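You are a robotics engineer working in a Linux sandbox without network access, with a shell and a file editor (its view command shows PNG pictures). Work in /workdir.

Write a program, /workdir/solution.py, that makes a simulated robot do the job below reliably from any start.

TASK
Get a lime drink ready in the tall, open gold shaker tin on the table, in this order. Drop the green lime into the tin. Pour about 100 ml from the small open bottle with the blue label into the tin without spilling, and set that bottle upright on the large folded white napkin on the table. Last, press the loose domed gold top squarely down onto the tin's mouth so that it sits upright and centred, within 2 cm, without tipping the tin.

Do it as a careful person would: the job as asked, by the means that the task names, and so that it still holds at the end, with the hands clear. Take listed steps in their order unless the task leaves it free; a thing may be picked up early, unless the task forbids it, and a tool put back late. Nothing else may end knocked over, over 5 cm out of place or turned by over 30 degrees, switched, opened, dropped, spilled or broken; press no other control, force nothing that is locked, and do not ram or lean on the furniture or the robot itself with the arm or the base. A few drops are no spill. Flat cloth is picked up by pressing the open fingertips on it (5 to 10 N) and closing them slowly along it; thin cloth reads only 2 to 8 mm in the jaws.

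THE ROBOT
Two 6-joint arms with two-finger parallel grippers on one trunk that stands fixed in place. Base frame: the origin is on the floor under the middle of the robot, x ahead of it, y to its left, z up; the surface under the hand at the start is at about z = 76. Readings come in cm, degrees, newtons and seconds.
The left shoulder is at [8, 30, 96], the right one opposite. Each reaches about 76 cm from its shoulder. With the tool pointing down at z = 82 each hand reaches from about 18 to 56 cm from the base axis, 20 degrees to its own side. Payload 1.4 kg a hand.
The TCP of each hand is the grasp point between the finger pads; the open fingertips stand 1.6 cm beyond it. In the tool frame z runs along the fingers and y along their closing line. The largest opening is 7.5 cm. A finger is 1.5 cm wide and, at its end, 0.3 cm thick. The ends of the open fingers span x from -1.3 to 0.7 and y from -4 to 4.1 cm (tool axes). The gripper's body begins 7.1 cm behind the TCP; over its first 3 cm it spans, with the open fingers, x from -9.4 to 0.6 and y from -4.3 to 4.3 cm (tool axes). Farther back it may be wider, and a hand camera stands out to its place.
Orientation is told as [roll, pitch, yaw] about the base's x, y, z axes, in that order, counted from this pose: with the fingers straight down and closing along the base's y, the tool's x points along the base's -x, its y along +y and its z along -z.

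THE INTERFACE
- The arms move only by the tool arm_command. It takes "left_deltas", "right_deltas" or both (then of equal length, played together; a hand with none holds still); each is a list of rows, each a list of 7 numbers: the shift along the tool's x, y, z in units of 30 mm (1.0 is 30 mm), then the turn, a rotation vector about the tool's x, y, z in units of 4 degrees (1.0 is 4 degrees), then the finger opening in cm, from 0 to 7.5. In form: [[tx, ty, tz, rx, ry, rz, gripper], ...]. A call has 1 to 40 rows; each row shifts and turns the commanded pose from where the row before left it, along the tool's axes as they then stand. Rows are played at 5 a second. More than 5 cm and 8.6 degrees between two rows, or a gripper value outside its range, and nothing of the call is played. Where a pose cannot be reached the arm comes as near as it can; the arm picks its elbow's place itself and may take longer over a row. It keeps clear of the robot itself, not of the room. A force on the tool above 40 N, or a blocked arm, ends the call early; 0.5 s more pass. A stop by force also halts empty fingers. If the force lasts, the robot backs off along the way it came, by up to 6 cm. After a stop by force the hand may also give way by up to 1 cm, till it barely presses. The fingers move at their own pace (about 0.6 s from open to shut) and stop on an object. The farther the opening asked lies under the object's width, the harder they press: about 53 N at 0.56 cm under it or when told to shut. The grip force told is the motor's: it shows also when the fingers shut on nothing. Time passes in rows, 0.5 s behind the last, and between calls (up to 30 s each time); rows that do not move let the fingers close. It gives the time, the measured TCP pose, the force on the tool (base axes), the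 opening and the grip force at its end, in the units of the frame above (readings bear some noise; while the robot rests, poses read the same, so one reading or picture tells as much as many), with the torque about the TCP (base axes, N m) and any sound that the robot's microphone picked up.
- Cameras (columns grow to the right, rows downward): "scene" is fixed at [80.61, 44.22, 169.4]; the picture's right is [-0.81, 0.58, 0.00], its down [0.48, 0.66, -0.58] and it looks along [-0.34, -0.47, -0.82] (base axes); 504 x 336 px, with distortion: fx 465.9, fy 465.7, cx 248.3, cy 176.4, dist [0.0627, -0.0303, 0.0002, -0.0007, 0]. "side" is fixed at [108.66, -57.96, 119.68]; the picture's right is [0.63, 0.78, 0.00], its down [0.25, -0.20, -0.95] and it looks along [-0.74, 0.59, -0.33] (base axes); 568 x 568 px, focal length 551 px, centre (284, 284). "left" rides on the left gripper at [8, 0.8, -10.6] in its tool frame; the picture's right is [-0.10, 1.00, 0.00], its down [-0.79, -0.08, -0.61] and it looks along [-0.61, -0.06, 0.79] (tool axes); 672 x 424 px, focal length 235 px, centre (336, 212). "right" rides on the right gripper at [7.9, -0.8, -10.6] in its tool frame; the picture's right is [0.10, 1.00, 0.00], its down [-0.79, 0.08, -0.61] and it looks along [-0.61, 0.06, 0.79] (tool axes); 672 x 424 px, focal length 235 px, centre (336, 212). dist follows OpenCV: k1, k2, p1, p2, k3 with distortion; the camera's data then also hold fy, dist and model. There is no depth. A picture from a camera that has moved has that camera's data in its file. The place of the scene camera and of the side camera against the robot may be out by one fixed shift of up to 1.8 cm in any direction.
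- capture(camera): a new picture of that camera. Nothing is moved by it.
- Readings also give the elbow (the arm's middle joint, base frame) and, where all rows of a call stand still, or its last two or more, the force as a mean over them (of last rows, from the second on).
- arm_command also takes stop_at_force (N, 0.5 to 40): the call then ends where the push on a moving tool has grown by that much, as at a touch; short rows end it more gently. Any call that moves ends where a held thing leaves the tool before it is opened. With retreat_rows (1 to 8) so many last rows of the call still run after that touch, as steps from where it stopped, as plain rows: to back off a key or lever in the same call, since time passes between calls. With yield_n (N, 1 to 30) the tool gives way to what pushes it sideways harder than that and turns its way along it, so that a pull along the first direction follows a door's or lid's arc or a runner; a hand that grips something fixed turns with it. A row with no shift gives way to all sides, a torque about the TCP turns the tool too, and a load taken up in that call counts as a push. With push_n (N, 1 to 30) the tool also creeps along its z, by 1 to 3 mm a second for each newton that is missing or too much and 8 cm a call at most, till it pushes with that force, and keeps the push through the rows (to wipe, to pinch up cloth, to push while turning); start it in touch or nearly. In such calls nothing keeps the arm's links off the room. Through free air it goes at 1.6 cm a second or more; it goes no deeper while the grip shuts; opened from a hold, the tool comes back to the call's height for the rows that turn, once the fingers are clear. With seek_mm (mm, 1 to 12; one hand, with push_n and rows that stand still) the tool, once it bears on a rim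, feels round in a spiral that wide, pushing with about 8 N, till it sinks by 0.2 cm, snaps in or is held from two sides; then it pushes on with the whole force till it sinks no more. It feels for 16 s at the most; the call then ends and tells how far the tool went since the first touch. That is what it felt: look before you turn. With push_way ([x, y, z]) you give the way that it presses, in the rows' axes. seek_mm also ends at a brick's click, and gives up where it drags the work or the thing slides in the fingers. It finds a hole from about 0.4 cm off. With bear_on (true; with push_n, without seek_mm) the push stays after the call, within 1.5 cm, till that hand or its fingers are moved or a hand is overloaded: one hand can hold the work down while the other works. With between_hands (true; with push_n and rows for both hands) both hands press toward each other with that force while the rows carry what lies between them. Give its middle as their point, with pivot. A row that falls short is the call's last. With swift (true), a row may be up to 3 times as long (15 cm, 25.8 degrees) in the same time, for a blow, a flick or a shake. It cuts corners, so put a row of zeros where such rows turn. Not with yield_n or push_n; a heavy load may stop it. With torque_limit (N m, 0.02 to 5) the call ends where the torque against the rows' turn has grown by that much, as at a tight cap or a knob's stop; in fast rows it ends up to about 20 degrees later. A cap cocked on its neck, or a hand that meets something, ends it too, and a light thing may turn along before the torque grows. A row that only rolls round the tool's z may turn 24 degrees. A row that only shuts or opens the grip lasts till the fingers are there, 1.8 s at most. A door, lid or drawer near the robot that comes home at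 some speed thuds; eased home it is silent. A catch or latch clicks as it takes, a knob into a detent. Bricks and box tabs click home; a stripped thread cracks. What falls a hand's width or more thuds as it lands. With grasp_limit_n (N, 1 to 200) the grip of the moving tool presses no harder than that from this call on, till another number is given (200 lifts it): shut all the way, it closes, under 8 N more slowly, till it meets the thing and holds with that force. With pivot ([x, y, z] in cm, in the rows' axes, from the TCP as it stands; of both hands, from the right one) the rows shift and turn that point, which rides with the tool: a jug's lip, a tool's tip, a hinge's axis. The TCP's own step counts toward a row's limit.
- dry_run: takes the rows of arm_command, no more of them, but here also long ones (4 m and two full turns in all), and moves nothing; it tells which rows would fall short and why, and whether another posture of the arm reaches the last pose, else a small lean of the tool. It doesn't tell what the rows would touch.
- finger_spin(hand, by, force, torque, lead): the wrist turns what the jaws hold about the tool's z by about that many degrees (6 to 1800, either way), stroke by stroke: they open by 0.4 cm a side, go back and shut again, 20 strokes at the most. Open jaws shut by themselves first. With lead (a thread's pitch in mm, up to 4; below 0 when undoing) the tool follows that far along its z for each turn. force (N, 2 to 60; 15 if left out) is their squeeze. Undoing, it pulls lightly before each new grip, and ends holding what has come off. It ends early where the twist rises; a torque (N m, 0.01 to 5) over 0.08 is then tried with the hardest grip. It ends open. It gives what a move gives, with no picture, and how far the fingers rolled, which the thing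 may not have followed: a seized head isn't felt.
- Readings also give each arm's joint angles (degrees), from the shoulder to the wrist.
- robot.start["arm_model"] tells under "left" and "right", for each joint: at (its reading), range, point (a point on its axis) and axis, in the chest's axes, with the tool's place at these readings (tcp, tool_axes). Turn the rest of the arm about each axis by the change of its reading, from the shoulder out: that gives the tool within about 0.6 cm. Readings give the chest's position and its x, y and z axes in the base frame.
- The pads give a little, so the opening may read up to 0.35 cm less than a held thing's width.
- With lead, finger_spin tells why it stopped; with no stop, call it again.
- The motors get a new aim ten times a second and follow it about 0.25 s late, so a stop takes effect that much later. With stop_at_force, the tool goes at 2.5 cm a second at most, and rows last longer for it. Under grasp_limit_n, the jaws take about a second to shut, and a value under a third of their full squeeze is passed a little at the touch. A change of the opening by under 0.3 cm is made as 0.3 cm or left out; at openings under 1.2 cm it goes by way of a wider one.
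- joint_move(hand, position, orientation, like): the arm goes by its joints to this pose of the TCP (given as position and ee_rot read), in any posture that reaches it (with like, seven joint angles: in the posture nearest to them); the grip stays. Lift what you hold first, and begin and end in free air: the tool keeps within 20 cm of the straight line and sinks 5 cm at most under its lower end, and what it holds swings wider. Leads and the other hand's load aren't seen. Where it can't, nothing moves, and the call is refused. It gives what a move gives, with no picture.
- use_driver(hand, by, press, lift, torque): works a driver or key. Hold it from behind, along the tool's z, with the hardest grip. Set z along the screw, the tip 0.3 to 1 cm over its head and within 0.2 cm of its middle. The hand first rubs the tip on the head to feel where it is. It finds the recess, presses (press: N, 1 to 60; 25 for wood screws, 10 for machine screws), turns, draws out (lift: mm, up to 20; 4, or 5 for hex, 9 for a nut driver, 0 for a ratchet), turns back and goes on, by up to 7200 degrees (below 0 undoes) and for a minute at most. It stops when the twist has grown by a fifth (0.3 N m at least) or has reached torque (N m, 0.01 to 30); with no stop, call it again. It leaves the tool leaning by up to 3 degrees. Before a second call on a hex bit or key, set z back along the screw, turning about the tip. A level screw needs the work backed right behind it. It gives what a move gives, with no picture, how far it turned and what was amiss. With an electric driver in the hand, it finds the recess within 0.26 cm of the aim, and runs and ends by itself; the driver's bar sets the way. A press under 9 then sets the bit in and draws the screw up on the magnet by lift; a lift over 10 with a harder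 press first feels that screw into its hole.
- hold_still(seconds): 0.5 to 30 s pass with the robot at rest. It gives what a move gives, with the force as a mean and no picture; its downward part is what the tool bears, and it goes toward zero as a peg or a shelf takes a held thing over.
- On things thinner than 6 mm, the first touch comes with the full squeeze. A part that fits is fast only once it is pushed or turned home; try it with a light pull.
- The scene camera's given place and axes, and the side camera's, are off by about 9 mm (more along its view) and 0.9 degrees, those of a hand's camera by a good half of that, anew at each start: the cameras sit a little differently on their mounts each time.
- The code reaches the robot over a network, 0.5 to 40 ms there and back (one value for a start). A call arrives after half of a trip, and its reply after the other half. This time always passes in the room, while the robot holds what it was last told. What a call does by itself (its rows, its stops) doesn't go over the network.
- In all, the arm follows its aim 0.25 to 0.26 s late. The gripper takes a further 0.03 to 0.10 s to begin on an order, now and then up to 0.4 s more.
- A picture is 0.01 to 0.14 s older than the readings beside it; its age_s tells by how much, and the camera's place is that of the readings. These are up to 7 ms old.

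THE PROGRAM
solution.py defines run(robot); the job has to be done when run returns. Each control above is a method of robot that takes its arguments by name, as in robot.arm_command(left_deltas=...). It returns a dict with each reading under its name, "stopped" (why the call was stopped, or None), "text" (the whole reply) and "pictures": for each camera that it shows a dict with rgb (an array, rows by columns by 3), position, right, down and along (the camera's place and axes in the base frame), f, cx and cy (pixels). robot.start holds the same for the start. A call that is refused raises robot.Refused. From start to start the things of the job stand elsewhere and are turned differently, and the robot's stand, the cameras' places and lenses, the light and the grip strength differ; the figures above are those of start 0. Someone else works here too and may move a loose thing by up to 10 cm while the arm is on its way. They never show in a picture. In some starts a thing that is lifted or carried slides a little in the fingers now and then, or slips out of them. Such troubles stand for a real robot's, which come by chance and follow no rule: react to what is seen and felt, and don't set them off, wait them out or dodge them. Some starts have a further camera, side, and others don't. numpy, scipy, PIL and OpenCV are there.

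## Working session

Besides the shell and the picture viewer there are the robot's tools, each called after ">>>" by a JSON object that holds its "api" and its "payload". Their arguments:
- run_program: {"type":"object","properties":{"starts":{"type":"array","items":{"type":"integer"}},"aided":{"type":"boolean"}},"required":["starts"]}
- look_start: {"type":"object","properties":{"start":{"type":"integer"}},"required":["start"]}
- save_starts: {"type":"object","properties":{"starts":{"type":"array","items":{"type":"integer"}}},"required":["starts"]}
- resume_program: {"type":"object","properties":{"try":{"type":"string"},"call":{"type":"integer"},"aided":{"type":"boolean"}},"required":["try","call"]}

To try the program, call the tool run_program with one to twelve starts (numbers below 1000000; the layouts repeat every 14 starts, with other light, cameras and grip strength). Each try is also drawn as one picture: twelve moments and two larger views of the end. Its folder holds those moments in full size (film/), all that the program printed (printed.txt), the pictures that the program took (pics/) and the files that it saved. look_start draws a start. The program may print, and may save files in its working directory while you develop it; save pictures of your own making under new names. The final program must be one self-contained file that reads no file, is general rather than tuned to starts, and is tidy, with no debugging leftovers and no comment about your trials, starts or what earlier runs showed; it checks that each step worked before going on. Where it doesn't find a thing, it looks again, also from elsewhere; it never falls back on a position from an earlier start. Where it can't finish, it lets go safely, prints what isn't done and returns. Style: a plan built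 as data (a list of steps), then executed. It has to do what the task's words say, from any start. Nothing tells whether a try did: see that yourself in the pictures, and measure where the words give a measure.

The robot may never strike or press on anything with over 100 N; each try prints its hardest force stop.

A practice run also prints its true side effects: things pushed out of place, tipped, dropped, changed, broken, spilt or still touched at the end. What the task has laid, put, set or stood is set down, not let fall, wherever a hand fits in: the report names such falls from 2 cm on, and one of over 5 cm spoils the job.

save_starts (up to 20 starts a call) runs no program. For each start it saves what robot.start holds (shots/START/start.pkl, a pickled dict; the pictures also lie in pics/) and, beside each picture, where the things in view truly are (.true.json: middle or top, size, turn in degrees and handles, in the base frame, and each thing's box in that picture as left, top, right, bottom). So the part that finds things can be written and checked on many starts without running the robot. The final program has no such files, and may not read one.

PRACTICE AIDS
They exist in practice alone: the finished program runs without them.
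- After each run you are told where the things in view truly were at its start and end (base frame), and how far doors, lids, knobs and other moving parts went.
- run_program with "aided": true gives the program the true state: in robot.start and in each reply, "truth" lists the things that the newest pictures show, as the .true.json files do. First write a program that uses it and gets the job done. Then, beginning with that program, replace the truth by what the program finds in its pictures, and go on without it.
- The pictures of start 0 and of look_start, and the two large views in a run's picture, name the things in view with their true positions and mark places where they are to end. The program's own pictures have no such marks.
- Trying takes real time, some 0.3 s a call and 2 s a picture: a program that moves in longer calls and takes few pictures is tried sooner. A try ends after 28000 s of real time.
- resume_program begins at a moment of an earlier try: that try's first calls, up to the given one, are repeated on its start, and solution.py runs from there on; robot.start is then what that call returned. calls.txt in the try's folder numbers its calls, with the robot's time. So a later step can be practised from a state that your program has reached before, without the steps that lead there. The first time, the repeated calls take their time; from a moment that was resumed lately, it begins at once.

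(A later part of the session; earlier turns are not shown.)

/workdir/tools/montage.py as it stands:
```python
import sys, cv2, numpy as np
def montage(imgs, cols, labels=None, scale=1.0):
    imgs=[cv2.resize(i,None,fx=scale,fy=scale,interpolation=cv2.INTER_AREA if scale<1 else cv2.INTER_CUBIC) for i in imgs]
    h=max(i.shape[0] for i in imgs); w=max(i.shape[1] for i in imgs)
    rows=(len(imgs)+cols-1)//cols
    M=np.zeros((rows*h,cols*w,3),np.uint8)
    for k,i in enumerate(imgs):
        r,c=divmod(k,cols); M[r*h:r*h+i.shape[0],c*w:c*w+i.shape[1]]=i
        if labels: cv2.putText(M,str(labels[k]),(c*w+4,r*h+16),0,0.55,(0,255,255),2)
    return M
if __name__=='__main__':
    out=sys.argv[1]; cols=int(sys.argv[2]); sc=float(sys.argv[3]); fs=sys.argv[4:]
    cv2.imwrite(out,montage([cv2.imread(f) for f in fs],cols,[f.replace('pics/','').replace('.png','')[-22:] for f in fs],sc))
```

```bash
cd /workdir && wc -l src/*.py && cat > tools/v.py <<'E'
import sys,glob,cv2; sys.path.insert(0,'/workdir/tools')
from montage import montage
run=sorted(glob.glob(f'/workdir/runs/*_start{sys.argv[1]}'))[-1] if '_' not in sys.argv[1] else '/workdir/runs/'+sys.argv[1]
ns=[int(x) for x in sys.argv[2].split(',')]; cols=int(sys.argv[3]) if len(sys.argv)>3 else 3; sc=float(sys.argv[4]) if len(sys.argv)>4 else 0.7
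cv2.imwrite('/workdir/out/m1.png',montage([cv2.imread(f'{run}/v{n:03d}.jpg') for n in ns],cols,ns,sc))
E
python3 tools/v.py 22 7,8,9,10,11,13 2 1
```

```text
  113 src/a_head.py
  146 src/b_arm.py
   73 src/c_things.py
  245 src/d_vision.py
  147 src/e_scene.py
  143 src/f_motion.py
  253 src/g_skills.py
  183 src/h_job.py
 1303 total
```

View /workdir/out/m1.png

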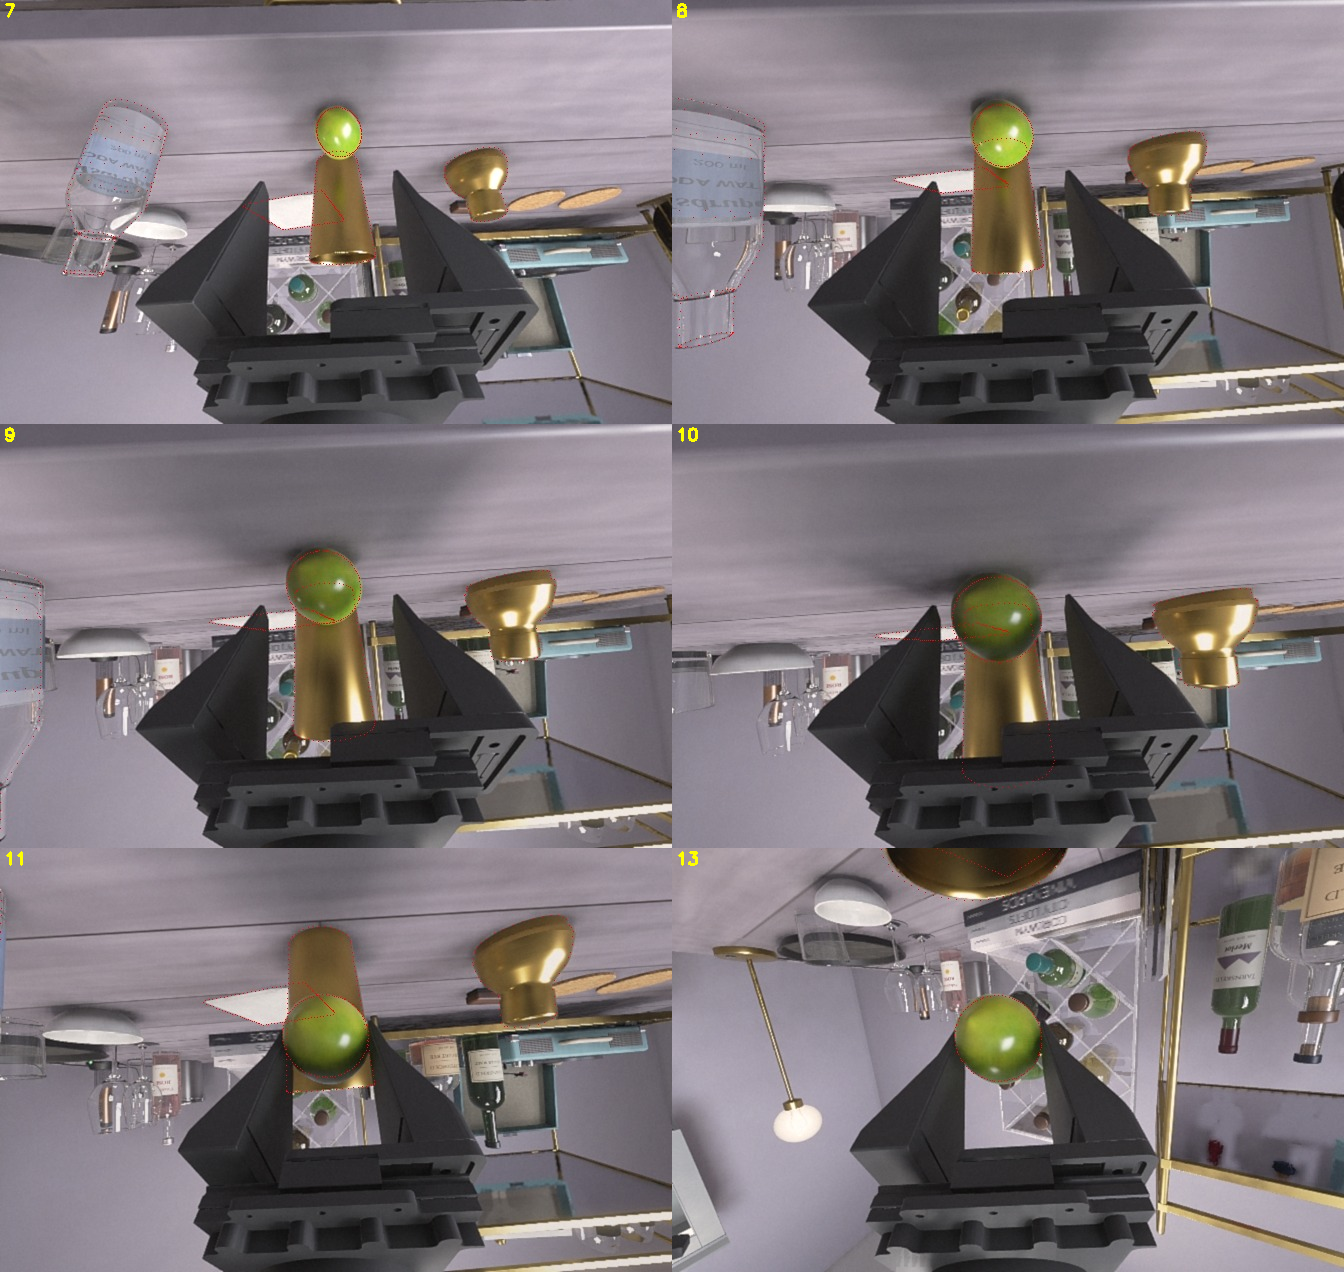

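```bash
cd /workdir && ls -la . src dev tools runs | head -120 && wc -l src/*.py && cat src/a_head.py src/b_arm.py
```

```text
.:
total 112
drwxr-xr-x 10 agent agent  4096 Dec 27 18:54 .
drwxr-xr-x 22 root  root   4096 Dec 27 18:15 ..
drwxr-xr-x  2 agent agent  4096 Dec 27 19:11 dev
drwxr-xr-x  2 agent agent  4096 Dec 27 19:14 out
drwxr-xr-x  2 agent agent  4096 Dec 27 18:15 pics
drwxr-xr-x 25 agent agent  4096 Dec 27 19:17 runs
drwxr-xr-x 22 agent agent  4096 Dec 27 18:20 shots
-rw-r--r--  1 agent agent 70560 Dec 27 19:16 solution.py
drwxr-xr-x  2 agent agent  4096 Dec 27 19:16 src
drwxr-xr-x  3 agent agent  4096 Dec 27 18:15 start0
drwxr-xr-x  2 agent agent  4096 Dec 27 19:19 tools

dev:
total 112
drwxr-xr-x  2 agent agent 4096 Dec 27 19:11 .
drwxr-xr-x 10 agent agent 4096 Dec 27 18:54 ..
-rw-r--r--  1 agent agent 3510 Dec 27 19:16 dbg.py
-rw-r--r--  1 agent agent 1216 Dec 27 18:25 exp1.py
-rw-r--r--  1 agent agent 3365 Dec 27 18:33 exp2.py
-rw-r--r--  1 agent agent  925 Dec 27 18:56 exp3.py
-rw-r--r--  1 agent agent 2016 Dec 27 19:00 exp4.py
-rw-r--r--  1 agent agent 4356 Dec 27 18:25 lib0.py
-rw-r--r--  1 agent agent  268 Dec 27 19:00 off.py
-rw-r--r--  1 agent agent  921 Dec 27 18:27 t1.py
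-rw-r--r--  1 agent agent  908 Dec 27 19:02 t10.py
-rw-r--r--  1 agent agent 1091 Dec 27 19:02 t11.py
-rw-r--r--  1 agent agent 1622 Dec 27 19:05 t12.py
-rw-r--r--  1 agent agent  577 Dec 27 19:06 t13.py
-rw-r--r--  1 agent agent 2340 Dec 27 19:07 t14.py
-rw-r--r--  1 agent agent 1144 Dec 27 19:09 t15.py
-rw-r--r--  1 agent agent 1649 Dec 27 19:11 t16.py
-rw-r--r--  1 agent agent 1479 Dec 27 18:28 t2.py
-rw-r--r--  1 agent agent 2284 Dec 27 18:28 t3.py
-rw-r--r--  1 agent agent  868 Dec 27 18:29 t4.py
-rw-r--r--  1 agent agent 1004 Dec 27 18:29 t5.py
-rw-r--r--  1 agent agent 2315 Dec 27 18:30 t6.py
-rw-r--r--  1 agent agent 1551 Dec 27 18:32 t7.py
-rw-r--r--  1 agent agent 1514 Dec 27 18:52 t8.py
-rw-r--r--  1 agent agent  875 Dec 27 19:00 t9.py
-rw-r--r--  1 agent agent 6382 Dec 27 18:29 vis0.py

runs:
total 100
drwxr-xr-x 25 agent agent 4096 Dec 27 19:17 .
drwxr-xr-x 10 agent agent 4096 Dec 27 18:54 ..
drwxr-xr-x  4 agent agent 4096 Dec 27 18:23 002_start0
drwxr-xr-x  4 agent agent 4096 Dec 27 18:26 003_start10
drwxr-xr-x  4 agent agent 4096 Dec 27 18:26 003_start4
drwxr-xr-x  4 agent agent 4096 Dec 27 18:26 003_start7
drwxr-xr-x  4 agent agent 4096 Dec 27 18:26 003_start8
drwxr-xr-x  4 agent agent 4096 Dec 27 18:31 004_start8
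drwxr-xr-x  4 agent agent 4096 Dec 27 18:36 005_start8
drwxr-xr-x  4 agent agent 4096 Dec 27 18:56 006_start8
drwxr-xr-x  4 agent agent 4096 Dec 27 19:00 007_start20
drwxr-xr-x  4 agent agent 4096 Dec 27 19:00 007_start21
drwxr-xr-x  4 agent agent 4096 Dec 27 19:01 008_start22
drwxr-xr-x  4 agent agent 4096 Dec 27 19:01 008_start23
drwxr-xr-x  4 agent agent 4096 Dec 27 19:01 008_start24
drwxr-xr-x  4 agent agent 4096 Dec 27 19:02 008_start25
drwxr-xr-x  4 agent agent 4096 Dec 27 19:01 008_start26
drwxr-xr-x  4 agent agent 4096 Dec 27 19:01 008_start27
drwxr-xr-x  4 agent agent 4096 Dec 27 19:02 008_start28
drwxr-xr-x  4 agent agent 4096 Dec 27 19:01 008_start29
drwxr-xr-x  4 agent agent 4096 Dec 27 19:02 008_start30
drwxr-xr-x  4 agent agent 4096 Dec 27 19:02 008_start31
drwxr-xr-x  4 agent agent 4096 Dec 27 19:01 008_start32
drwxr-xr-x  4 agent agent 4096 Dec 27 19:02 008_start33
drwxr-xr-x  4 agent agent 4096 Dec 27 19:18 009_start22

src:
total 84
drwxr-xr-x  2 agent agent  4096 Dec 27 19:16 .
drwxr-xr-x 10 agent agent  4096 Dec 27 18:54 ..
-rw-r--r--  1 agent agent  3673 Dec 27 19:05 a_head.py
-rw-r--r--  1 agent agent  8060 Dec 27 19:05 b_arm.py
-rw-r--r--  1 agent agent  3967 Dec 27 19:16 c_things.py
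-rw-r--r--  1 agent agent 14622 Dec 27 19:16 d_vision.py
-rw-r--r--  1 agent agent  7379 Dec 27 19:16 e_scene.py
-rw-r--r--  1 agent agent  7376 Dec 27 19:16 f_motion.py
-rw-r--r--  1 agent agent 12549 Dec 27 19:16 g_skills.py
-rw-r--r--  1 agent agent  9412 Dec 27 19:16 h_job.py

tools:
total 24
drwxr-xr-x  2 agent agent 4096 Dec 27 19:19 .
drwxr-xr-x 10 agent agent 4096 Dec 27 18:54 ..
-rw-r--r--  1 agent agent  800 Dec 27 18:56 build.py
-rw-r--r--  1 agent agent  833 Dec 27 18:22 common.py
-rw-r--r--  1 agent agent  783 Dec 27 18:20 montage.py
-rw-r--r--  1 agent agent  457 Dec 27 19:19 v.py
  113 src/a_head.py
  146 src/b_arm.py
   73 src/c_things.py
  245 src/d_vision.py
  147 src/e_scene.py
  143 src/f_motion.py
  253 src/g_skills.py
  183 src/h_job.py
 1303 total
"""Get a lime drink ready: lime into the tin, 100 ml of soda after it, bottle onto the napkin, top onto the tin.

Things are found by fitting their known shapes to the pictures.  The same fits correct the arms' joint
offsets and the cameras' mounts, so that every move is planned in true coordinates.  The amount poured is
measured from the liquid's surface in the bottle.  Lengths are in cm, angles in degrees unless noted,
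poses are 4 x 4 matrices.
"""
import itertools
from dataclasses import dataclass, field
from functools import lru_cache

import cv2
import numpy as np
from scipy.linalg import block_diag
from scipy.spatial.distance import cdist
from scipy.spatial.transform import Rotation
import pickle, time  #DBG

TABLE_Z = 76.0
X, Y, Z = np.eye(3)


class Trouble(Exception):
    """A step did not work; it may be tried again."""


class Hopeless(Exception):
    """A step did not work, and trying again would do harm."""


# ---------------------------------------------------------------------------------------------- geometry

def pose(turn=None, place=(0, 0, 0)):
    matrix = np.eye(4)
    if turn is not None:
        matrix[:3, :3] = turn
    matrix[:3, 3] = place
    return matrix


def turned(vector):
    """Rotation matrix of a rotation vector in degrees."""
    return cv2.Rodrigues(np.radians(np.asarray(vector, float)))[0]


def turn_of(matrix):
    """Rotation vector in degrees of a rotation matrix or a pose."""
    return Rotation.from_matrix(matrix[..., :3, :3]).as_rotvec(degrees=True)


def nudge(change, about=np.zeros(3)):
    """The motion that turns by change[:3] about a point and then shifts by change[3:]."""
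    turn = turned(change[:3])
    return pose(turn, about - turn @ about + change[3:])


def change_between(start, end):
    """The turn and shift, in the axes of one pose, that lead to another."""
    step = np.linalg.inv(start) @ end
    return np.r_[turn_of(step), step[:3, 3]]


def turning(axes, about, frame):
    """How a frame turns and shifts, in its own axes, per degree about each of these axes."""
    return np.c_[axes @ frame[:3, :3], np.radians(np.cross(axes, frame[:3, 3] - about)) @ frame[:3, :3]]


def nudging(pivot, frame):
    """How a frame turns and shifts, in its own axes, per unit of a nudge in the axes of another."""
    axes = pivot[:3, :3].T
    return np.vstack([turning(axes, pivot[:3, 3], frame), np.c_[np.zeros((3, 3)), axes @ frame[:3, :3]]])


def moved(matrix, points):
    return np.asarray(points) @ matrix[:3, :3].T + matrix[:3, 3]


def shifted(matrix, by):
    return pose(place=by) @ matrix


def unit(vectors):
    return vectors / (np.linalg.norm(vectors, axis=-1, keepdims=True) + 1e-12)


def heading(vector):
    return np.degrees(np.arctan2(vector[1], vector[0]))


def level(azimuth):
    """The level unit vector with this heading."""
    return turned(Z * azimuth) @ X


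def lean_of(matrix):
    """Angle between a thing's axis and the vertical."""
    return np.degrees(np.arccos(np.clip(matrix[2, 2], -1, 1)))


def aimed(azimuth, dip, roll=0.0):
    """Tool axes with the fingers pointing along a heading and so far below the horizon."""
    return turned(Z * azimuth) @ turned(Y * (90 + dip)) @ turned(Z * roll)


def line(start, end, spacing=1.5):
    """Poses on the straight way from one pose to another, without the first."""
    turn = turn_of(start[:3, :3].T @ end[:3, :3])
    shift = end[:3, 3] - start[:3, 3]
    count = int(max(np.linalg.norm(shift) / spacing, np.linalg.norm(turn) / (3 * spacing))) + 1
    return np.array([pose(start[:3, :3] @ turned(turn * k), start[:3, 3] + shift * k)
                     for k in np.arange(1, count + 1) / count])


# ---------------------------------------------------------------------------------------------- the arms

FULL_OPENING = 7.5
FINGERTIPS = np.array([0.0, 0.0, 1.6])
JOINT_STIFFNESS = np.array([80.0, 80.0, 80.0, 10.0, 10.0, 10.0])      # N m per radian
HOME = np.array([20.0, 0.0, 80.0, 85.0, 0.0, 0.0])
# Likely size of an arm's errors: six joint offsets, its foot's tilt and shift, its camera's turn and shift.
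ARM_DOUBT = np.array([0.6, 0.5, 0.6, 3.0, 2.0, 2.0] + [0.2, 0.2, 0.01] + [0.35] * 3 + [0.4] * 3 + [0.5] * 3)


def camera_pose(picture):
    u, _, v = np.linalg.svd(np.array([picture["right"], picture["down"], picture["along"]], float).T)
    return pose(u @ v, picture["position"])


def read_pose(reading, hand):
    turn = Rotation.from_euler("xyz", reading[hand + "_ee_rot"], degrees=True).as_matrix()
    return pose(turn @ aimed(0, 90), reading[hand + "_position"])


class Arm:
    """One arm's geometry, the errors found in it, and what it holds.

    Joint values are base swing, shoulder, elbow, wrist pitch, wrist yaw and roll, as the motors read them.
    """

    def __init__(self, hand, start):
        model = start["arm_model"][hand]
        points = np.array(model["point"]) + start["chest position"]
        foot, shoulder, elbow, wrist = points[[0, 1, 3, 4]]
        tool = read_pose(start, hand)
        self.hand = hand
        self.inward = -np.sign(foot[1])
        self.foot = np.array([foot[0], foot[1], shoulder[2]])
        self.shoulder = np.linalg.norm((shoulder - foot)[:2])
        self.upper, self.fore = np.linalg.norm(elbow - shoulder), np.linalg.norm(wrist - elbow)
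        bend = np.degrees(np.arccos(unit(elbow - shoulder) @ unit(wrist - elbow)))
        self.crook = model["at"][3] - bend
        self.link = 7.4
        self.tcp = np.array([4.42, 0.0, 16.6])
        ranges = np.array(model["range"])[[1, 3, 4, 5, 6]] - np.array([0, 0, 0, 90, 0])[:, None]
        self.limits = np.vstack([[-100, 100], ranges])
        self.limits[2, 0] = self.crook + 10
        self.rated_mount = np.linalg.inv(tool) @ camera_pose(start["pictures"][hand])
        self.rest = self.inverse(tool)
        self.home = HOME * [self.inward, 1, 1, 1, 1, 1]
        self.set_errors(np.zeros(len(ARM_DOUBT)))
        self.command = tool                 # the pose that the motors were last told
        self.target = self.rest             # the joint values that this was meant to give
        self.joints = self.rest             # the joint values last read
        self.trim = np.zeros(6)             # what is added to a target against friction and sag
        self.load = np.zeros(3)             # the force that the tool is expected to bear ...
        self.load_point = np.zeros(3)       # ... at this point of the tool
        self.grip = self.opening = FULL_OPENING
        self.held = None
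        self.tint = None                    # the table's colour in this arm's camera

    def chain(self, joints):
        """Tool poses, joint axes and points on the axes of an arm without errors."""
        swing, shoulder, elbow, pitch, yaw, roll = np.radians(np.moveaxis(joints, -1, 0))[..., None]
        out = np.cos(swing) * X + np.sin(swing) * Y
        across = np.cos(swing) * Y - np.sin(swing) * X

        def leaning(angle):
            return np.sin(angle) * out + np.cos(angle) * Z

        at_shoulder = self.foot + self.shoulder * out
        at_elbow = at_shoulder + self.upper * leaning(shoulder)
        at_pitch = at_elbow + self.fore * leaning(shoulder + elbow - np.radians(self.crook))
        ahead, under = leaning(shoulder + elbow + pitch), leaning(shoulder + elbow + pitch + np.pi / 2)
        at_yaw = at_pitch + self.link * ahead
        along = np.cos(yaw) * ahead + np.sin(yaw) * across
        side = np.cos(yaw) * across - np.sin(yaw) * ahead
        tool = np.zeros(out.shape[:-1] + (4, 4))
        tool[..., :3, :3] = np.stack([np.cos(roll) * under + np.sin(roll) * side,
                                      np.cos(roll) * side - np.sin(roll) * under, along], -1)
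        tool[..., :3, 3] = at_yaw + tool[..., :3, :3] @ self.tcp
        tool[..., 3, 3] = 1
        axes = np.stack([Z + 0 * out, across, across, across, -under, along], -2)
        points = np.stack([self.foot + 0 * out, at_shoulder, at_elbow, at_pitch, at_yaw, at_yaw], -2)
        return tool, axes, points

    def inverse(self, tool):
        """Joint values for tool poses of an arm without errors; NaN out of reach."""
        def dot(a, b):
            return (a * b).sum(-1)

        along = tool[..., :3, 2]
        at_yaw = tool[..., :3, 3] - tool[..., :3, :3] @ self.tcp - self.foot
        out = unit(at_yaw * [1, 1, 0])
        across = np.cross(Z, out)
        ahead = unit(along - dot(along, across)[..., None] * across)
        wrist = at_yaw - self.link * ahead - self.shoulder * out
        cosine = (dot(wrist, wrist) - self.upper ** 2 - self.fore ** 2) / (2 * self.upper * self.fore)
        bend = np.arccos(np.where(np.abs(cosine) <= 1, cosine, np.nan))
        shoulder = (np.arctan2(dot(wrist, out), wrist[..., 2])
                    - np.arctan2(self.fore * np.sin(bend), self.upper + self.fore * np.cos(bend)))
        elbow = bend + np.radians(self.crook)
        pitch = (np.arctan2(dot(ahead, out), ahead[..., 2]) - shoulder - elbow + np.pi) % (2 * np.pi) - np.pi
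        under = np.cross(across, ahead)
        roll = np.arctan2(dot(tool[..., :3, 0], np.cross(along, under)), dot(tool[..., :3, 0], under))
        return np.degrees(np.stack([np.arctan2(out[..., 1], out[..., 0]), shoulder, elbow, pitch,
                                    np.arcsin(np.clip(dot(along, across), -1, 1)), roll], -1))

    def set_errors(self, errors):
        """The joint offsets are counted so that they turn the tool at its rest pose without shifting it."""
        self.errors = errors
        drift = (self.chain(self.rest + errors[:6])[0] - self.chain(self.rest)[0])[:3, 3]
        self.stand = shifted(nudge(errors[6:12], self.foot), -drift)
        self.mount = nudge(errors[12:], FINGERTIPS) @ self.rated_mount

    def tool(self, joints=None):
        """Where the tool truly is at these joint values, by default at the present ones."""
        return self.stand @ self.chain((self.joints if joints is None else joints) + self.errors[:6])[0]

    def solve(self, tool):
        """The joint values at which the tool truly has these poses."""
        return self.inverse(np.linalg.inv(self.stand) @ tool) - self.errors[:6]

    def slopes(self, frame):
        """How a frame that rides with the camera would move with each of the errors."""
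        tool, axes, points = self.chain(self.joints + self.errors[:6])
        rest, rest_axes, rest_points = self.chain(self.rest + self.errors[:6])
        drift = np.radians(np.cross(rest_axes, rest[:3, 3] - rest_points)) @ frame[:3, :3]
        return np.vstack([turning(axes, moved(self.stand, points), frame) - np.c_[np.zeros((6, 3)), drift],
                          nudging(pose(place=self.foot), frame),
                          nudging(self.stand @ tool @ pose(place=FINGERTIPS), frame)])

    def sag(self, joints):
        """How far the soft joints give way under the expected load."""
        tool, axes, points = self.chain(joints)
        lever = (tool[..., :3, :3] @ self.load_point + tool[..., :3, 3])[..., None, :] - points
        return np.degrees((np.cross(lever, self.load) * axes).sum(-1) / 100 / JOINT_STIFFNESS)

    def slack(self, joints):
        """The least room that any joint has left to its limit; very low out of reach."""
        room = np.minimum(joints - self.limits[:, 0], self.limits[:, 1] - joints).min(-1)
        return np.nan_to_num(room, nan=-90.0)

    def looking(self, eye, spot, roll=0.0):
        """The tool pose that has the camera at a place, and a spot in the free part of its picture."""
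        sight = np.asarray(spot, float) - eye
        turn = aimed(heading(sight), np.degrees(np.arcsin(-unit(sight)[2]))) @ turned(Z * roll) @ turned(Y * 20)
        return pose(turn, eye - turn @ self.mount[:3, 3])
```

```bash
cd /workdir && cat src/c_things.py src/d_vision.py
```

```text
# ---------------------------------------------------------------------------------------------- the things

def lathed(*profile):
    """Points on the rings (radius, height) of a turned body."""
    around = np.exp(2j * np.pi * np.arange(48) / 48)
    return np.vstack([np.c_[r * around.real, r * around.imag, np.full(48, z)] for r, z in profile])


@dataclass(frozen=True, eq=False)
class Shape:
    """A kind of thing, standing on the origin."""
    parts: tuple            # clouds of points whose convex hulls make it up
    drums: tuple            # (radius, height) of upright cylinders that enclose it
    twist: float = 0.0      # how well, if at all, its outline shows how it is turned about its axis
    rings: tuple = ()       # for glass, (radius, height, faintness) of the lines that show within its outline

    @property
    def height(self):
        return max(part[:, 2].max() for part in self.parts)


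BALL = lathed(*[(np.sin(a), 1 - np.cos(a)) for a in np.linspace(0.05, np.pi - 0.05, 17)])
SHAPES = {
    "tin": Shape((lathed((2.95, 0), (3.06, 0.15), (3.08, 0.8), (4.17, 14.1), (4.13, 14.2)),),
                 ((4.2, 14.2),)),
    "top": Shape((lathed((4.0, 0), (4.0, 0.9)),
                  lathed((4.24, 0.9), (4.26, 1.1), (4.08, 2.2), (3.76, 3.25), (3.15, 4.35), (2.5, 5.15), (2.0, 5.7)),
                  lathed((2.25, 5.7), (2.25, 8.65), (2.05, 9.0), (1.2, 9.26), (0.1, 9.33))),
                 ((4.3, 3.3), (3.5, 5.0), (2.3, 9.3))),
    "lime": Shape((BALL * [2.9, 2.4, 2.3],), ((2.9, 4.6),), twist=15.0),
    "bottle": Shape((lathed((2.68, 0.1), (2.68, 9.6), (2.35, 10.7), (1.45, 12.8)), lathed((1.18, 12.8), (1.18, 16.2))),
                    ((2.7, 11.5), (1.6, 16.2)),
                    rings=((1.15, 16.25, 2), (1.15, 13.1, 2), (2.7, 7.4, 3), (2.7, 2.4, 4), (2.6, 0.8, 3))),
    "napkin": Shape((np.array(list(itertools.product((-8.2, 8.2), (-8.2, 8.2), (0, 0.4)))),), (), twist=1.0),
}


@dataclass(eq=False)
class Thing:
    """A thing for as long as it stays in one place: in the base frame, or in the tool frame of its holder."""
    kind: str
    place: np.ndarray
    holder: Arm = None

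    def pose(self):
        return self.holder.tool() @ self.place if self.holder else self.place


def gripper_balls(opening):
    """Balls (x, y, z, radius) in the tool frame that fill the hand and its camera."""
    finger = [(-0.2, 0.2, 0.8, 0.9), (-0.8, 0.6, -1.3, 1.4), (-1.3, 1.1, -3.8, 1.8), (-4.0, 1.1, -4.4, 1.8),
              (-1.0, 1.3, -6.2, 1.8), (-4.4, 1.3, -6.2, 1.8), (-7.8, 1.3, -6.1, 1.8)]
    fingers = [(x, side * (opening / 2 + y), z, r) for side in (-1, 1) for x, y, z, r in finger]
    plate = [(x, y, -8.4, 1.8) for x in (-1.0, -4.4, -7.8) for y in (-2.7, 0, 2.7)]
    motors = [(-4.4, 0, z, 3.2) for z in (-11, -14, -17)]
    camera = [(1.0, 0, -13.0, 1.5), (4.5, 0, -12.5, 1.6), (8.8, 0, -11.7, 2.1)]
    return np.array(fingers + plate + motors + camera)


def arm_balls(arm, joints, opening=None, bare=False):
    """Middles and radii of balls that fill an arm from its elbow on, and unless bare what it holds."""
    balls = gripper_balls(arm.opening if opening is None else opening)
    if arm.held and not bare:
        fill = [(0, 0, z, r) for r, height in SHAPES[arm.held.kind].drums
                for z in np.linspace(min(r, height / 2), max(height - r, height / 2), 4)]
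        balls = np.vstack([balls, np.c_[moved(arm.held.place, np.array(fill)[:, :3]), np.array(fill)[:, 3]]])
    tool, axes, points = arm.chain(joints + arm.errors[:6])
    hand = balls[:, :3] @ np.swapaxes(tool[..., :3, :3], -1, -2) + tool[..., None, :3, 3]
    elbow, pitch, yaw = (points[..., k, :] for k in (2, 3, 4))
    links = [elbow + (pitch - elbow) * k for k in np.linspace(0, 1, 6)]
    links += [yaw + axes[..., 4, :] * 6.5, (pitch + yaw) / 2 + axes[..., 4, :] * 5]
    middles = np.concatenate([hand, np.stack(links, -2)], -2)
    return moved(arm.stand, middles), np.r_[balls[:, 3], np.full(len(links), 4.0)]
# ---------------------------------------------------------------------------------------------- seeing

WORK_AREA = ((24.0, 88.0), (-48.0, 48.0))
FAINT_EDGE = 0.012      # change of log colour per pixel that half counts as an edge
EDGE_DOUBT = 0.3        # pixels by which blur may move a whole outline in or out


def sample(image, pixels):
    """Values of a picture between its pixels."""
    flat = pixels.reshape(-1, 2).astype(np.float32)
    padded = np.resize(flat, (len(flat) // 512 + 1, 512, 2))
    values = cv2.remap(image, padded, None, cv2.INTER_LINEAR, borderMode=cv2.BORDER_REPLICATE)
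    return values.reshape(-1, *image.shape[2:])[:len(flat)].reshape(pixels.shape[:-1] + image.shape[2:])


def ramp(values, low, high):
    return np.clip((values - low) / (high - low), 0, 1)


@dataclass
class Sighting:
    """What one picture tells of a thing's pose: a quadratic cost around the pose that was fitted."""
    kind: str
    seen: np.ndarray        # in the camera's frame
    curvature: np.ndarray
    slope: np.ndarray
    support: float          # the share of the outline that the picture bears out
    match: float            # the same, of that part of the outline which nothing hides


class View:
    """A picture of a hand's camera, and the search for known shapes in it."""

    def __init__(self, picture, arm, arms):
        self.camera = arm.tool() @ arm.mount
        self.focus, self.centre = picture["f"], np.array([picture["cx"], picture["cy"]]) - 0.5
        self.colour = cv2.GaussianBlur(picture["rgb"].astype(np.float32), (0, 0), 0.7)
        self.size = np.array(self.colour.shape[1::-1])
        self.arm_depth = self.depth_of_arms(arms)
        self.depth = self.arm_depth
        logs = np.log(self.colour + 8)
        if arm.tint is None:
            arm.tint = self.table_tint(logs)
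        red, green, blue = np.moveaxis(logs - arm.tint, -1, 0)
        warm, greenish = (red + green) / 2 - blue, cv2.GaussianBlur(green - red, (0, 0), 0.8)
        plain = 1 - ramp(warm, 0.2, 0.4)
        gold = (1 - plain) * ramp(greenish, 0.08, 0.0)
        self.cue = {"tin": gold, "top": gold, "lime": (1 - plain) * ramp(greenish, 0.02, 0.1),
                    "napkin": 2.5 * green + 2 * plain * warm, "bottle": 14 * plain * greenish.clip(0, 0.12)}
        layers = np.dstack([(red + green + blue) / 3, 2 * (red - green), 1.2 * (blue - green)]).astype(np.float32)
        across, down = (cv2.Sobel(layers, -1, *way, scale=1 / 8) for way in ((1, 0), (0, 1)))
        grain = np.dstack([(across ** 2 - down ** 2).sum(2), (2 * across * down).sum(2)])
        self.grain = [cv2.GaussianBlur(grain, (0, 0), blur) for blur in (0.6, 1.0, 1.5)]

    def depth_of_arms(self, arms):
        """For a coarse grid of pixels, how far off an arm blocks the view."""
        grid = np.stack(np.meshgrid(*[np.arange(2, size, 4) for size in self.size]), -1)
        rays = unit(np.dstack([(grid - self.centre) / self.focus, np.ones(grid.shape[:2])])).astype(np.float32)
        depth = np.full(grid.shape[:2], np.inf, np.float32)
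        for arm in arms:
            middles, radii = arm_balls(arm, arm.joints, bare=True)
            for middle, radius in zip(moved(np.linalg.inv(self.camera), middles), radii):
                distance = np.linalg.norm(middle)
                if distance > radius + 3.5:
                    depth[(rays @ middle > np.sqrt(distance ** 2 - radius ** 2)) & (depth > distance)] = distance
        return depth

    def table_tint(self, logs):
        """The table's colour in this camera, by which all colours are judged."""
        spots = np.array(list(itertools.product(range(35, 70), range(-35, 35), [TABLE_Z])))
        spots = moved(np.linalg.inv(self.camera), spots)
        return np.median(sample(logs, self.pixels(spots[self.shows(spots)])), 0)

    def pixels(self, points):
        return points[..., :2] / np.maximum(points[..., 2:], 0.1) * self.focus + self.centre

    def shows(self, points):
        """Whether points in the camera's frame are in the picture with nothing known before them."""
        pixels = self.pixels(points)
        cells = np.clip(pixels, 0, self.size - 1).astype(int) // 4
        inside = ((pixels > 4) & (pixels < self.size - 5)).all(-1) & (points[..., 2] > 1)
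        return inside & (np.linalg.norm(points, axis=-1) < self.depth[cells[..., 1], cells[..., 0]])

    def hide_behind(self, things, kind):
        """Take account of the things that may cover one of this kind, or blend with it."""
        self.depth = self.arm_depth.copy()
        for thing in things:
            seen = np.linalg.inv(self.camera) @ thing.pose()
            alike = self.cue[thing.kind] is self.cue[kind]
            if thing.kind in (kind, "napkin"):
                continue
            cover = np.zeros(self.depth.shape, np.uint8)
            for part in SHAPES[thing.kind].parts:
                points = moved(seen, part)
                pixels = self.pixels(points[points[:, 2] > 1]).clip(-2000, 2000)
                if len(pixels) > 2:
                    cv2.fillConvexPoly(cover, cv2.convexHull((pixels / 4).astype(np.int32)), 1)
            distance = 0 if alike else np.linalg.norm(moved(seen, Z * SHAPES[thing.kind].height / 2))
            covered = cv2.dilate(cover, np.ones((3, 3))) > 0
            self.depth[covered] = np.minimum(self.depth[covered], distance)

    def outline(self, parts, seen, count=100):
        """Points of a shape that lie on its outline in the picture, and the outward directions there."""
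        hulls = []
        for part in parts:
            points = moved(seen, part)
            part, points = part[points[:, 2] > 1], points[points[:, 2] > 1]
            if len(part) > 2:
                ring = cv2.convexHull(self.pixels(points).astype(np.float32), returnPoints=False)[:, 0]
                hulls.append((part[ring], self.pixels(points[ring])))
        sides = [np.roll(corners, -1, 0) - corners for _, corners in hulls]
        outward = [unit(side[:, ::-1] * [1, -1]) for side in sides]
        steps = [np.linalg.norm(np.roll(corners, -1, 0) - corners, axis=1) + 1e-9 for corners, _ in hulls]
        spacing = sum(step.sum() for step in steps) / count
        found = [np.zeros((0, 5))]
        for number, (corners, _) in enumerate(hulls):
            ends = np.r_[0, np.cumsum(steps[number])]
            along = np.arange(spacing / 2, ends[-1], spacing)
            side = np.searchsorted(ends, along) - 1
            share = ((along - ends[side]) / steps[number][side])[:, None]
            points = corners[side] * (1 - share) + np.roll(corners, -1, 0)[side] * share
            beyond = self.pixels(moved(seen, points)) + 1.5 * outward[number][side]
            free = np.ones(len(points), bool)
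            for (_, polygon), normals in zip(hulls, outward):
                free &= (beyond @ normals.T - (polygon * normals).sum(1)).max(1) > 1.0
            found.append(np.c_[points, outward[number][side]][free])
        found = np.vstack(found)
        return found[:, :3], found[:, 3:]

    def lines(self, kind, seen):
        """The outline of a thing, and the rings that show through glass."""
        found = [self.outline(SHAPES[kind].parts, seen)]
        for radius, height, faintness in SHAPES[kind].rings:
            points = lathed((radius, height))[::faintness]
            along = self.pixels(moved(seen, points + 0.01 * np.cross(Z, points))) - self.pixels(moved(seen, points))
            found.append((points, unit(along[:, ::-1] * [1, -1])))
        return [np.vstack(part) for part in zip(*found)]

    def line_evidence(self, pixels, normals, blur=0):
        """From -1 to 1: whether there are lines or edges of any colour across these directions."""
        grain = sample(self.grain[blur], pixels)
        x, y = normals[..., 0], normals[..., 1]
        return (grain[..., 0] * (x * x - y * y) + grain[..., 1] * 2 * x * y) / (
            np.hypot(grain[..., 0], grain[..., 1]) + FAINT_EDGE ** 2)

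    def sweep(self, kind, seen, spread):
        """The pose within a spread at which a glass thing's lines agree best with the picture."""
        draws = np.random.default_rng(0).standard_normal((2000, 6)) @ np.linalg.cholesky(spread).T
        cost = np.linalg.inv(spread)
        best = np.zeros((1, 6))
        for width, blur, count in ((1.0, 2, 2000), (0.25, 1, 1000), (0.1, 0, 600)):
            points, normals = self.lines(kind, seen @ nudge(best[0]))
            changes = np.resize(best, (count, 6)) + width * draws[:count] * np.linspace(0.1, 1.2, count)[:, None]
            turns = Rotation.from_rotvec(changes[:, :3], degrees=True).as_matrix()
            placed = moved(seen, points @ np.swapaxes(turns, 1, 2) + changes[:, None, 3:])
            shown = self.shows(placed)
            evidence = (self.line_evidence(self.pixels(placed), normals, blur) * shown).sum(1)
            oddness = (changes @ cost * changes).sum(1)
            scores = evidence / (shown.sum(1) + 0.2 * len(points)) - 0.002 * oddness - 0.02 * np.minimum(oddness / 2, 1)
            best = changes[np.argsort(-scores)[:count // 100]]
        return seen @ nudge(best[0])

    def contrast(self, kind, points, normals, margin):
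        """For sets of outline points: how much more the inside looks like the thing than the outside does."""
        pixels, step = self.pixels(points), normals * (margin * self.focus / np.maximum(points[..., 2:], 5))
        cue, shown = self.cue[kind], self.shows(points)
        rise = np.clip(sample(cue, pixels - step) - sample(cue, pixels + step), -1, 1)
        return (rise * shown).sum(-1) / (shown.sum(-1) + 0.25 * shown.shape[-1] + 1e-9)

    def search(self, kind, area):
        """The likeliest places for a thing on a stretch of the table, the best first."""
        shape, from_base = SHAPES[kind], np.linalg.inv(self.camera)
        parts = shape.parts[:1] if kind == "bottle" else shape.parts
        offsets = np.array(list(itertools.product(np.arange(-3.6, 4, 0.8), np.arange(-3.6, 4, 0.8), [0])))
        turns = {"napkin": range(0, 90, 10), "lime": range(0, 180, 45)}.get(kind, [0])
        found = []
        for x, y in itertools.product(*[np.arange(low + 4, high, 8) for low, high in area]):
            middle = moved(from_base, [x, y, TABLE_Z + shape.height / 2])
            if middle[2] < 5 or (np.abs(self.pixels(middle) - self.centre) > 0.6 * self.size).any():
                continue
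            for turn in turns:
                place = pose(turned(Z * turn), (x, y, TABLE_Z))
                points, normals = self.outline(parts, from_base @ place, 48)
                points = moved(from_base @ place, points) + (offsets @ from_base[:3, :3].T)[:, None]
                scores = self.contrast(kind, points, normals, 1.2 if kind == "napkin" else 0.7)
                found.append((scores.max(), shifted(place, offsets[scores.argmax()])))
        best = []
        for score, place in sorted(found, key=lambda entry: -entry[0]):
            if score > 0.2 and all(np.linalg.norm(place[:3, 3] - other[:3, 3]) > 4 for other in best):
                best.append(place)
        return best[:3]

    def edges(self, kind, pixels, normals, reach):
        """How far along each normal the thing's edge lies, and whether there is one."""
        steps = np.arange(-reach - 2, reach + 2.1, 0.5)
        if SHAPES[kind].rings:
            evidence = self.line_evidence(pixels[:, None] + normals[:, None] * steps[:, None], normals[:, None]).clip(0)
            weights = evidence ** 4 * np.exp(-0.5 * (steps / reach) ** 2) + 1e-9
            return weights @ steps / weights.sum(1), evidence[:, np.abs(steps) < 1].max(1) > 0.4
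        cue = sample(self.cue[kind], pixels[:, None] + normals[:, None] * steps[:, None])
        fall, steps = cue[:, :-6] - cue[:, 6:], steps[3:-3]
        best = (fall.clip(None, 1.2) * np.exp(-0.4 * (steps / reach) ** 2)).argmax(1)
        offsets = steps[best]
        for _ in range(2):
            across = offsets[:, None] + np.arange(-3, 3.1, 0.25)
            colours = sample(self.colour, pixels[:, None] + normals[:, None] * across[..., None])
            colours = colours - colours[:, -5:-2].mean(1, keepdims=True)
            inside = colours[:, 2:5].mean(1, keepdims=True)
            share = (colours * inside).sum(-1) / ((inside ** 2).sum(-1) + 1e-6)
            offsets = offsets + share[:, 4:-4].clip(0, 1).sum(1) * 0.25 - 2.125
        return offsets, fall[np.arange(len(best)), best] > 0.25

    def fit(self, kind, start, spread):
        """Fit a shape to the picture, from a pose in the base frame with so much spread (a covariance)."""
        first = seen = np.linalg.inv(self.camera) @ start
        reaches = (14, 10, 7, 5, 3, 2, 2)
        if SHAPES[kind].rings:
            seen, reaches = self.sweep(kind, seen, spread), (2, 2, 2)
        for reach in reaches:
            points, normals = self.lines(kind, seen)
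            placed = moved(seen, points)
            shown = self.shows(placed)
            if shown.sum() < 0.25 * len(points) + 1:
                return None
            points, normals, placed = points[shown], normals[shown], placed[shown]
            offsets, found = self.edges(kind, self.pixels(placed), normals, reach)
            rise = np.c_[normals, -(normals * placed[:, :2]).sum(1) / placed[:, 2]] * self.focus / placed[:, 2:]
            rise = rise @ seen[:3, :3]
            slopes = np.c_[np.radians(np.cross(points, rise)), rise, np.ones(len(points))]
            noise, change = max(0.4, reach / 5), np.zeros(7)
            prior = np.linalg.inv(block_diag(spread, EDGE_DOUBT ** 2))
            drift = np.r_[change_between(first, seen), 0]
            for scale in (reach, 2 * noise, 1.5 * noise):
                misses = offsets - slopes @ change
                weights = 0.15 * found / noise ** 2 / (1 + (misses / scale) ** 2) ** 2
                curvature, slope = slopes.T * weights @ slopes, -slopes.T @ (weights * offsets)
                change = np.linalg.solve(curvature + prior, -slope - prior @ drift)
            last, seen = seen, seen @ nudge(change[:6])
        fitting = (found & (np.abs(offsets - slopes @ change) < max(1.0, 0.09 * self.focus / placed[:, 2].mean()))).sum()
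        if SHAPES[kind].rings:
            fitting = 1.45 * self.line_evidence(self.pixels(placed), normals).sum()
        flaws = np.diag(np.r_[0.2, 0.2, SHAPES[kind].twist, 0.02, 0.02, 0.02, EDGE_DOUBT] ** 2)
        soften = np.linalg.inv(np.eye(7) + curvature @ flaws)
        return Sighting(kind, last, (soften @ curvature)[:6, :6], (soften @ slope)[:6],
                        fitting / len(shown), fitting / shown.sum())
```

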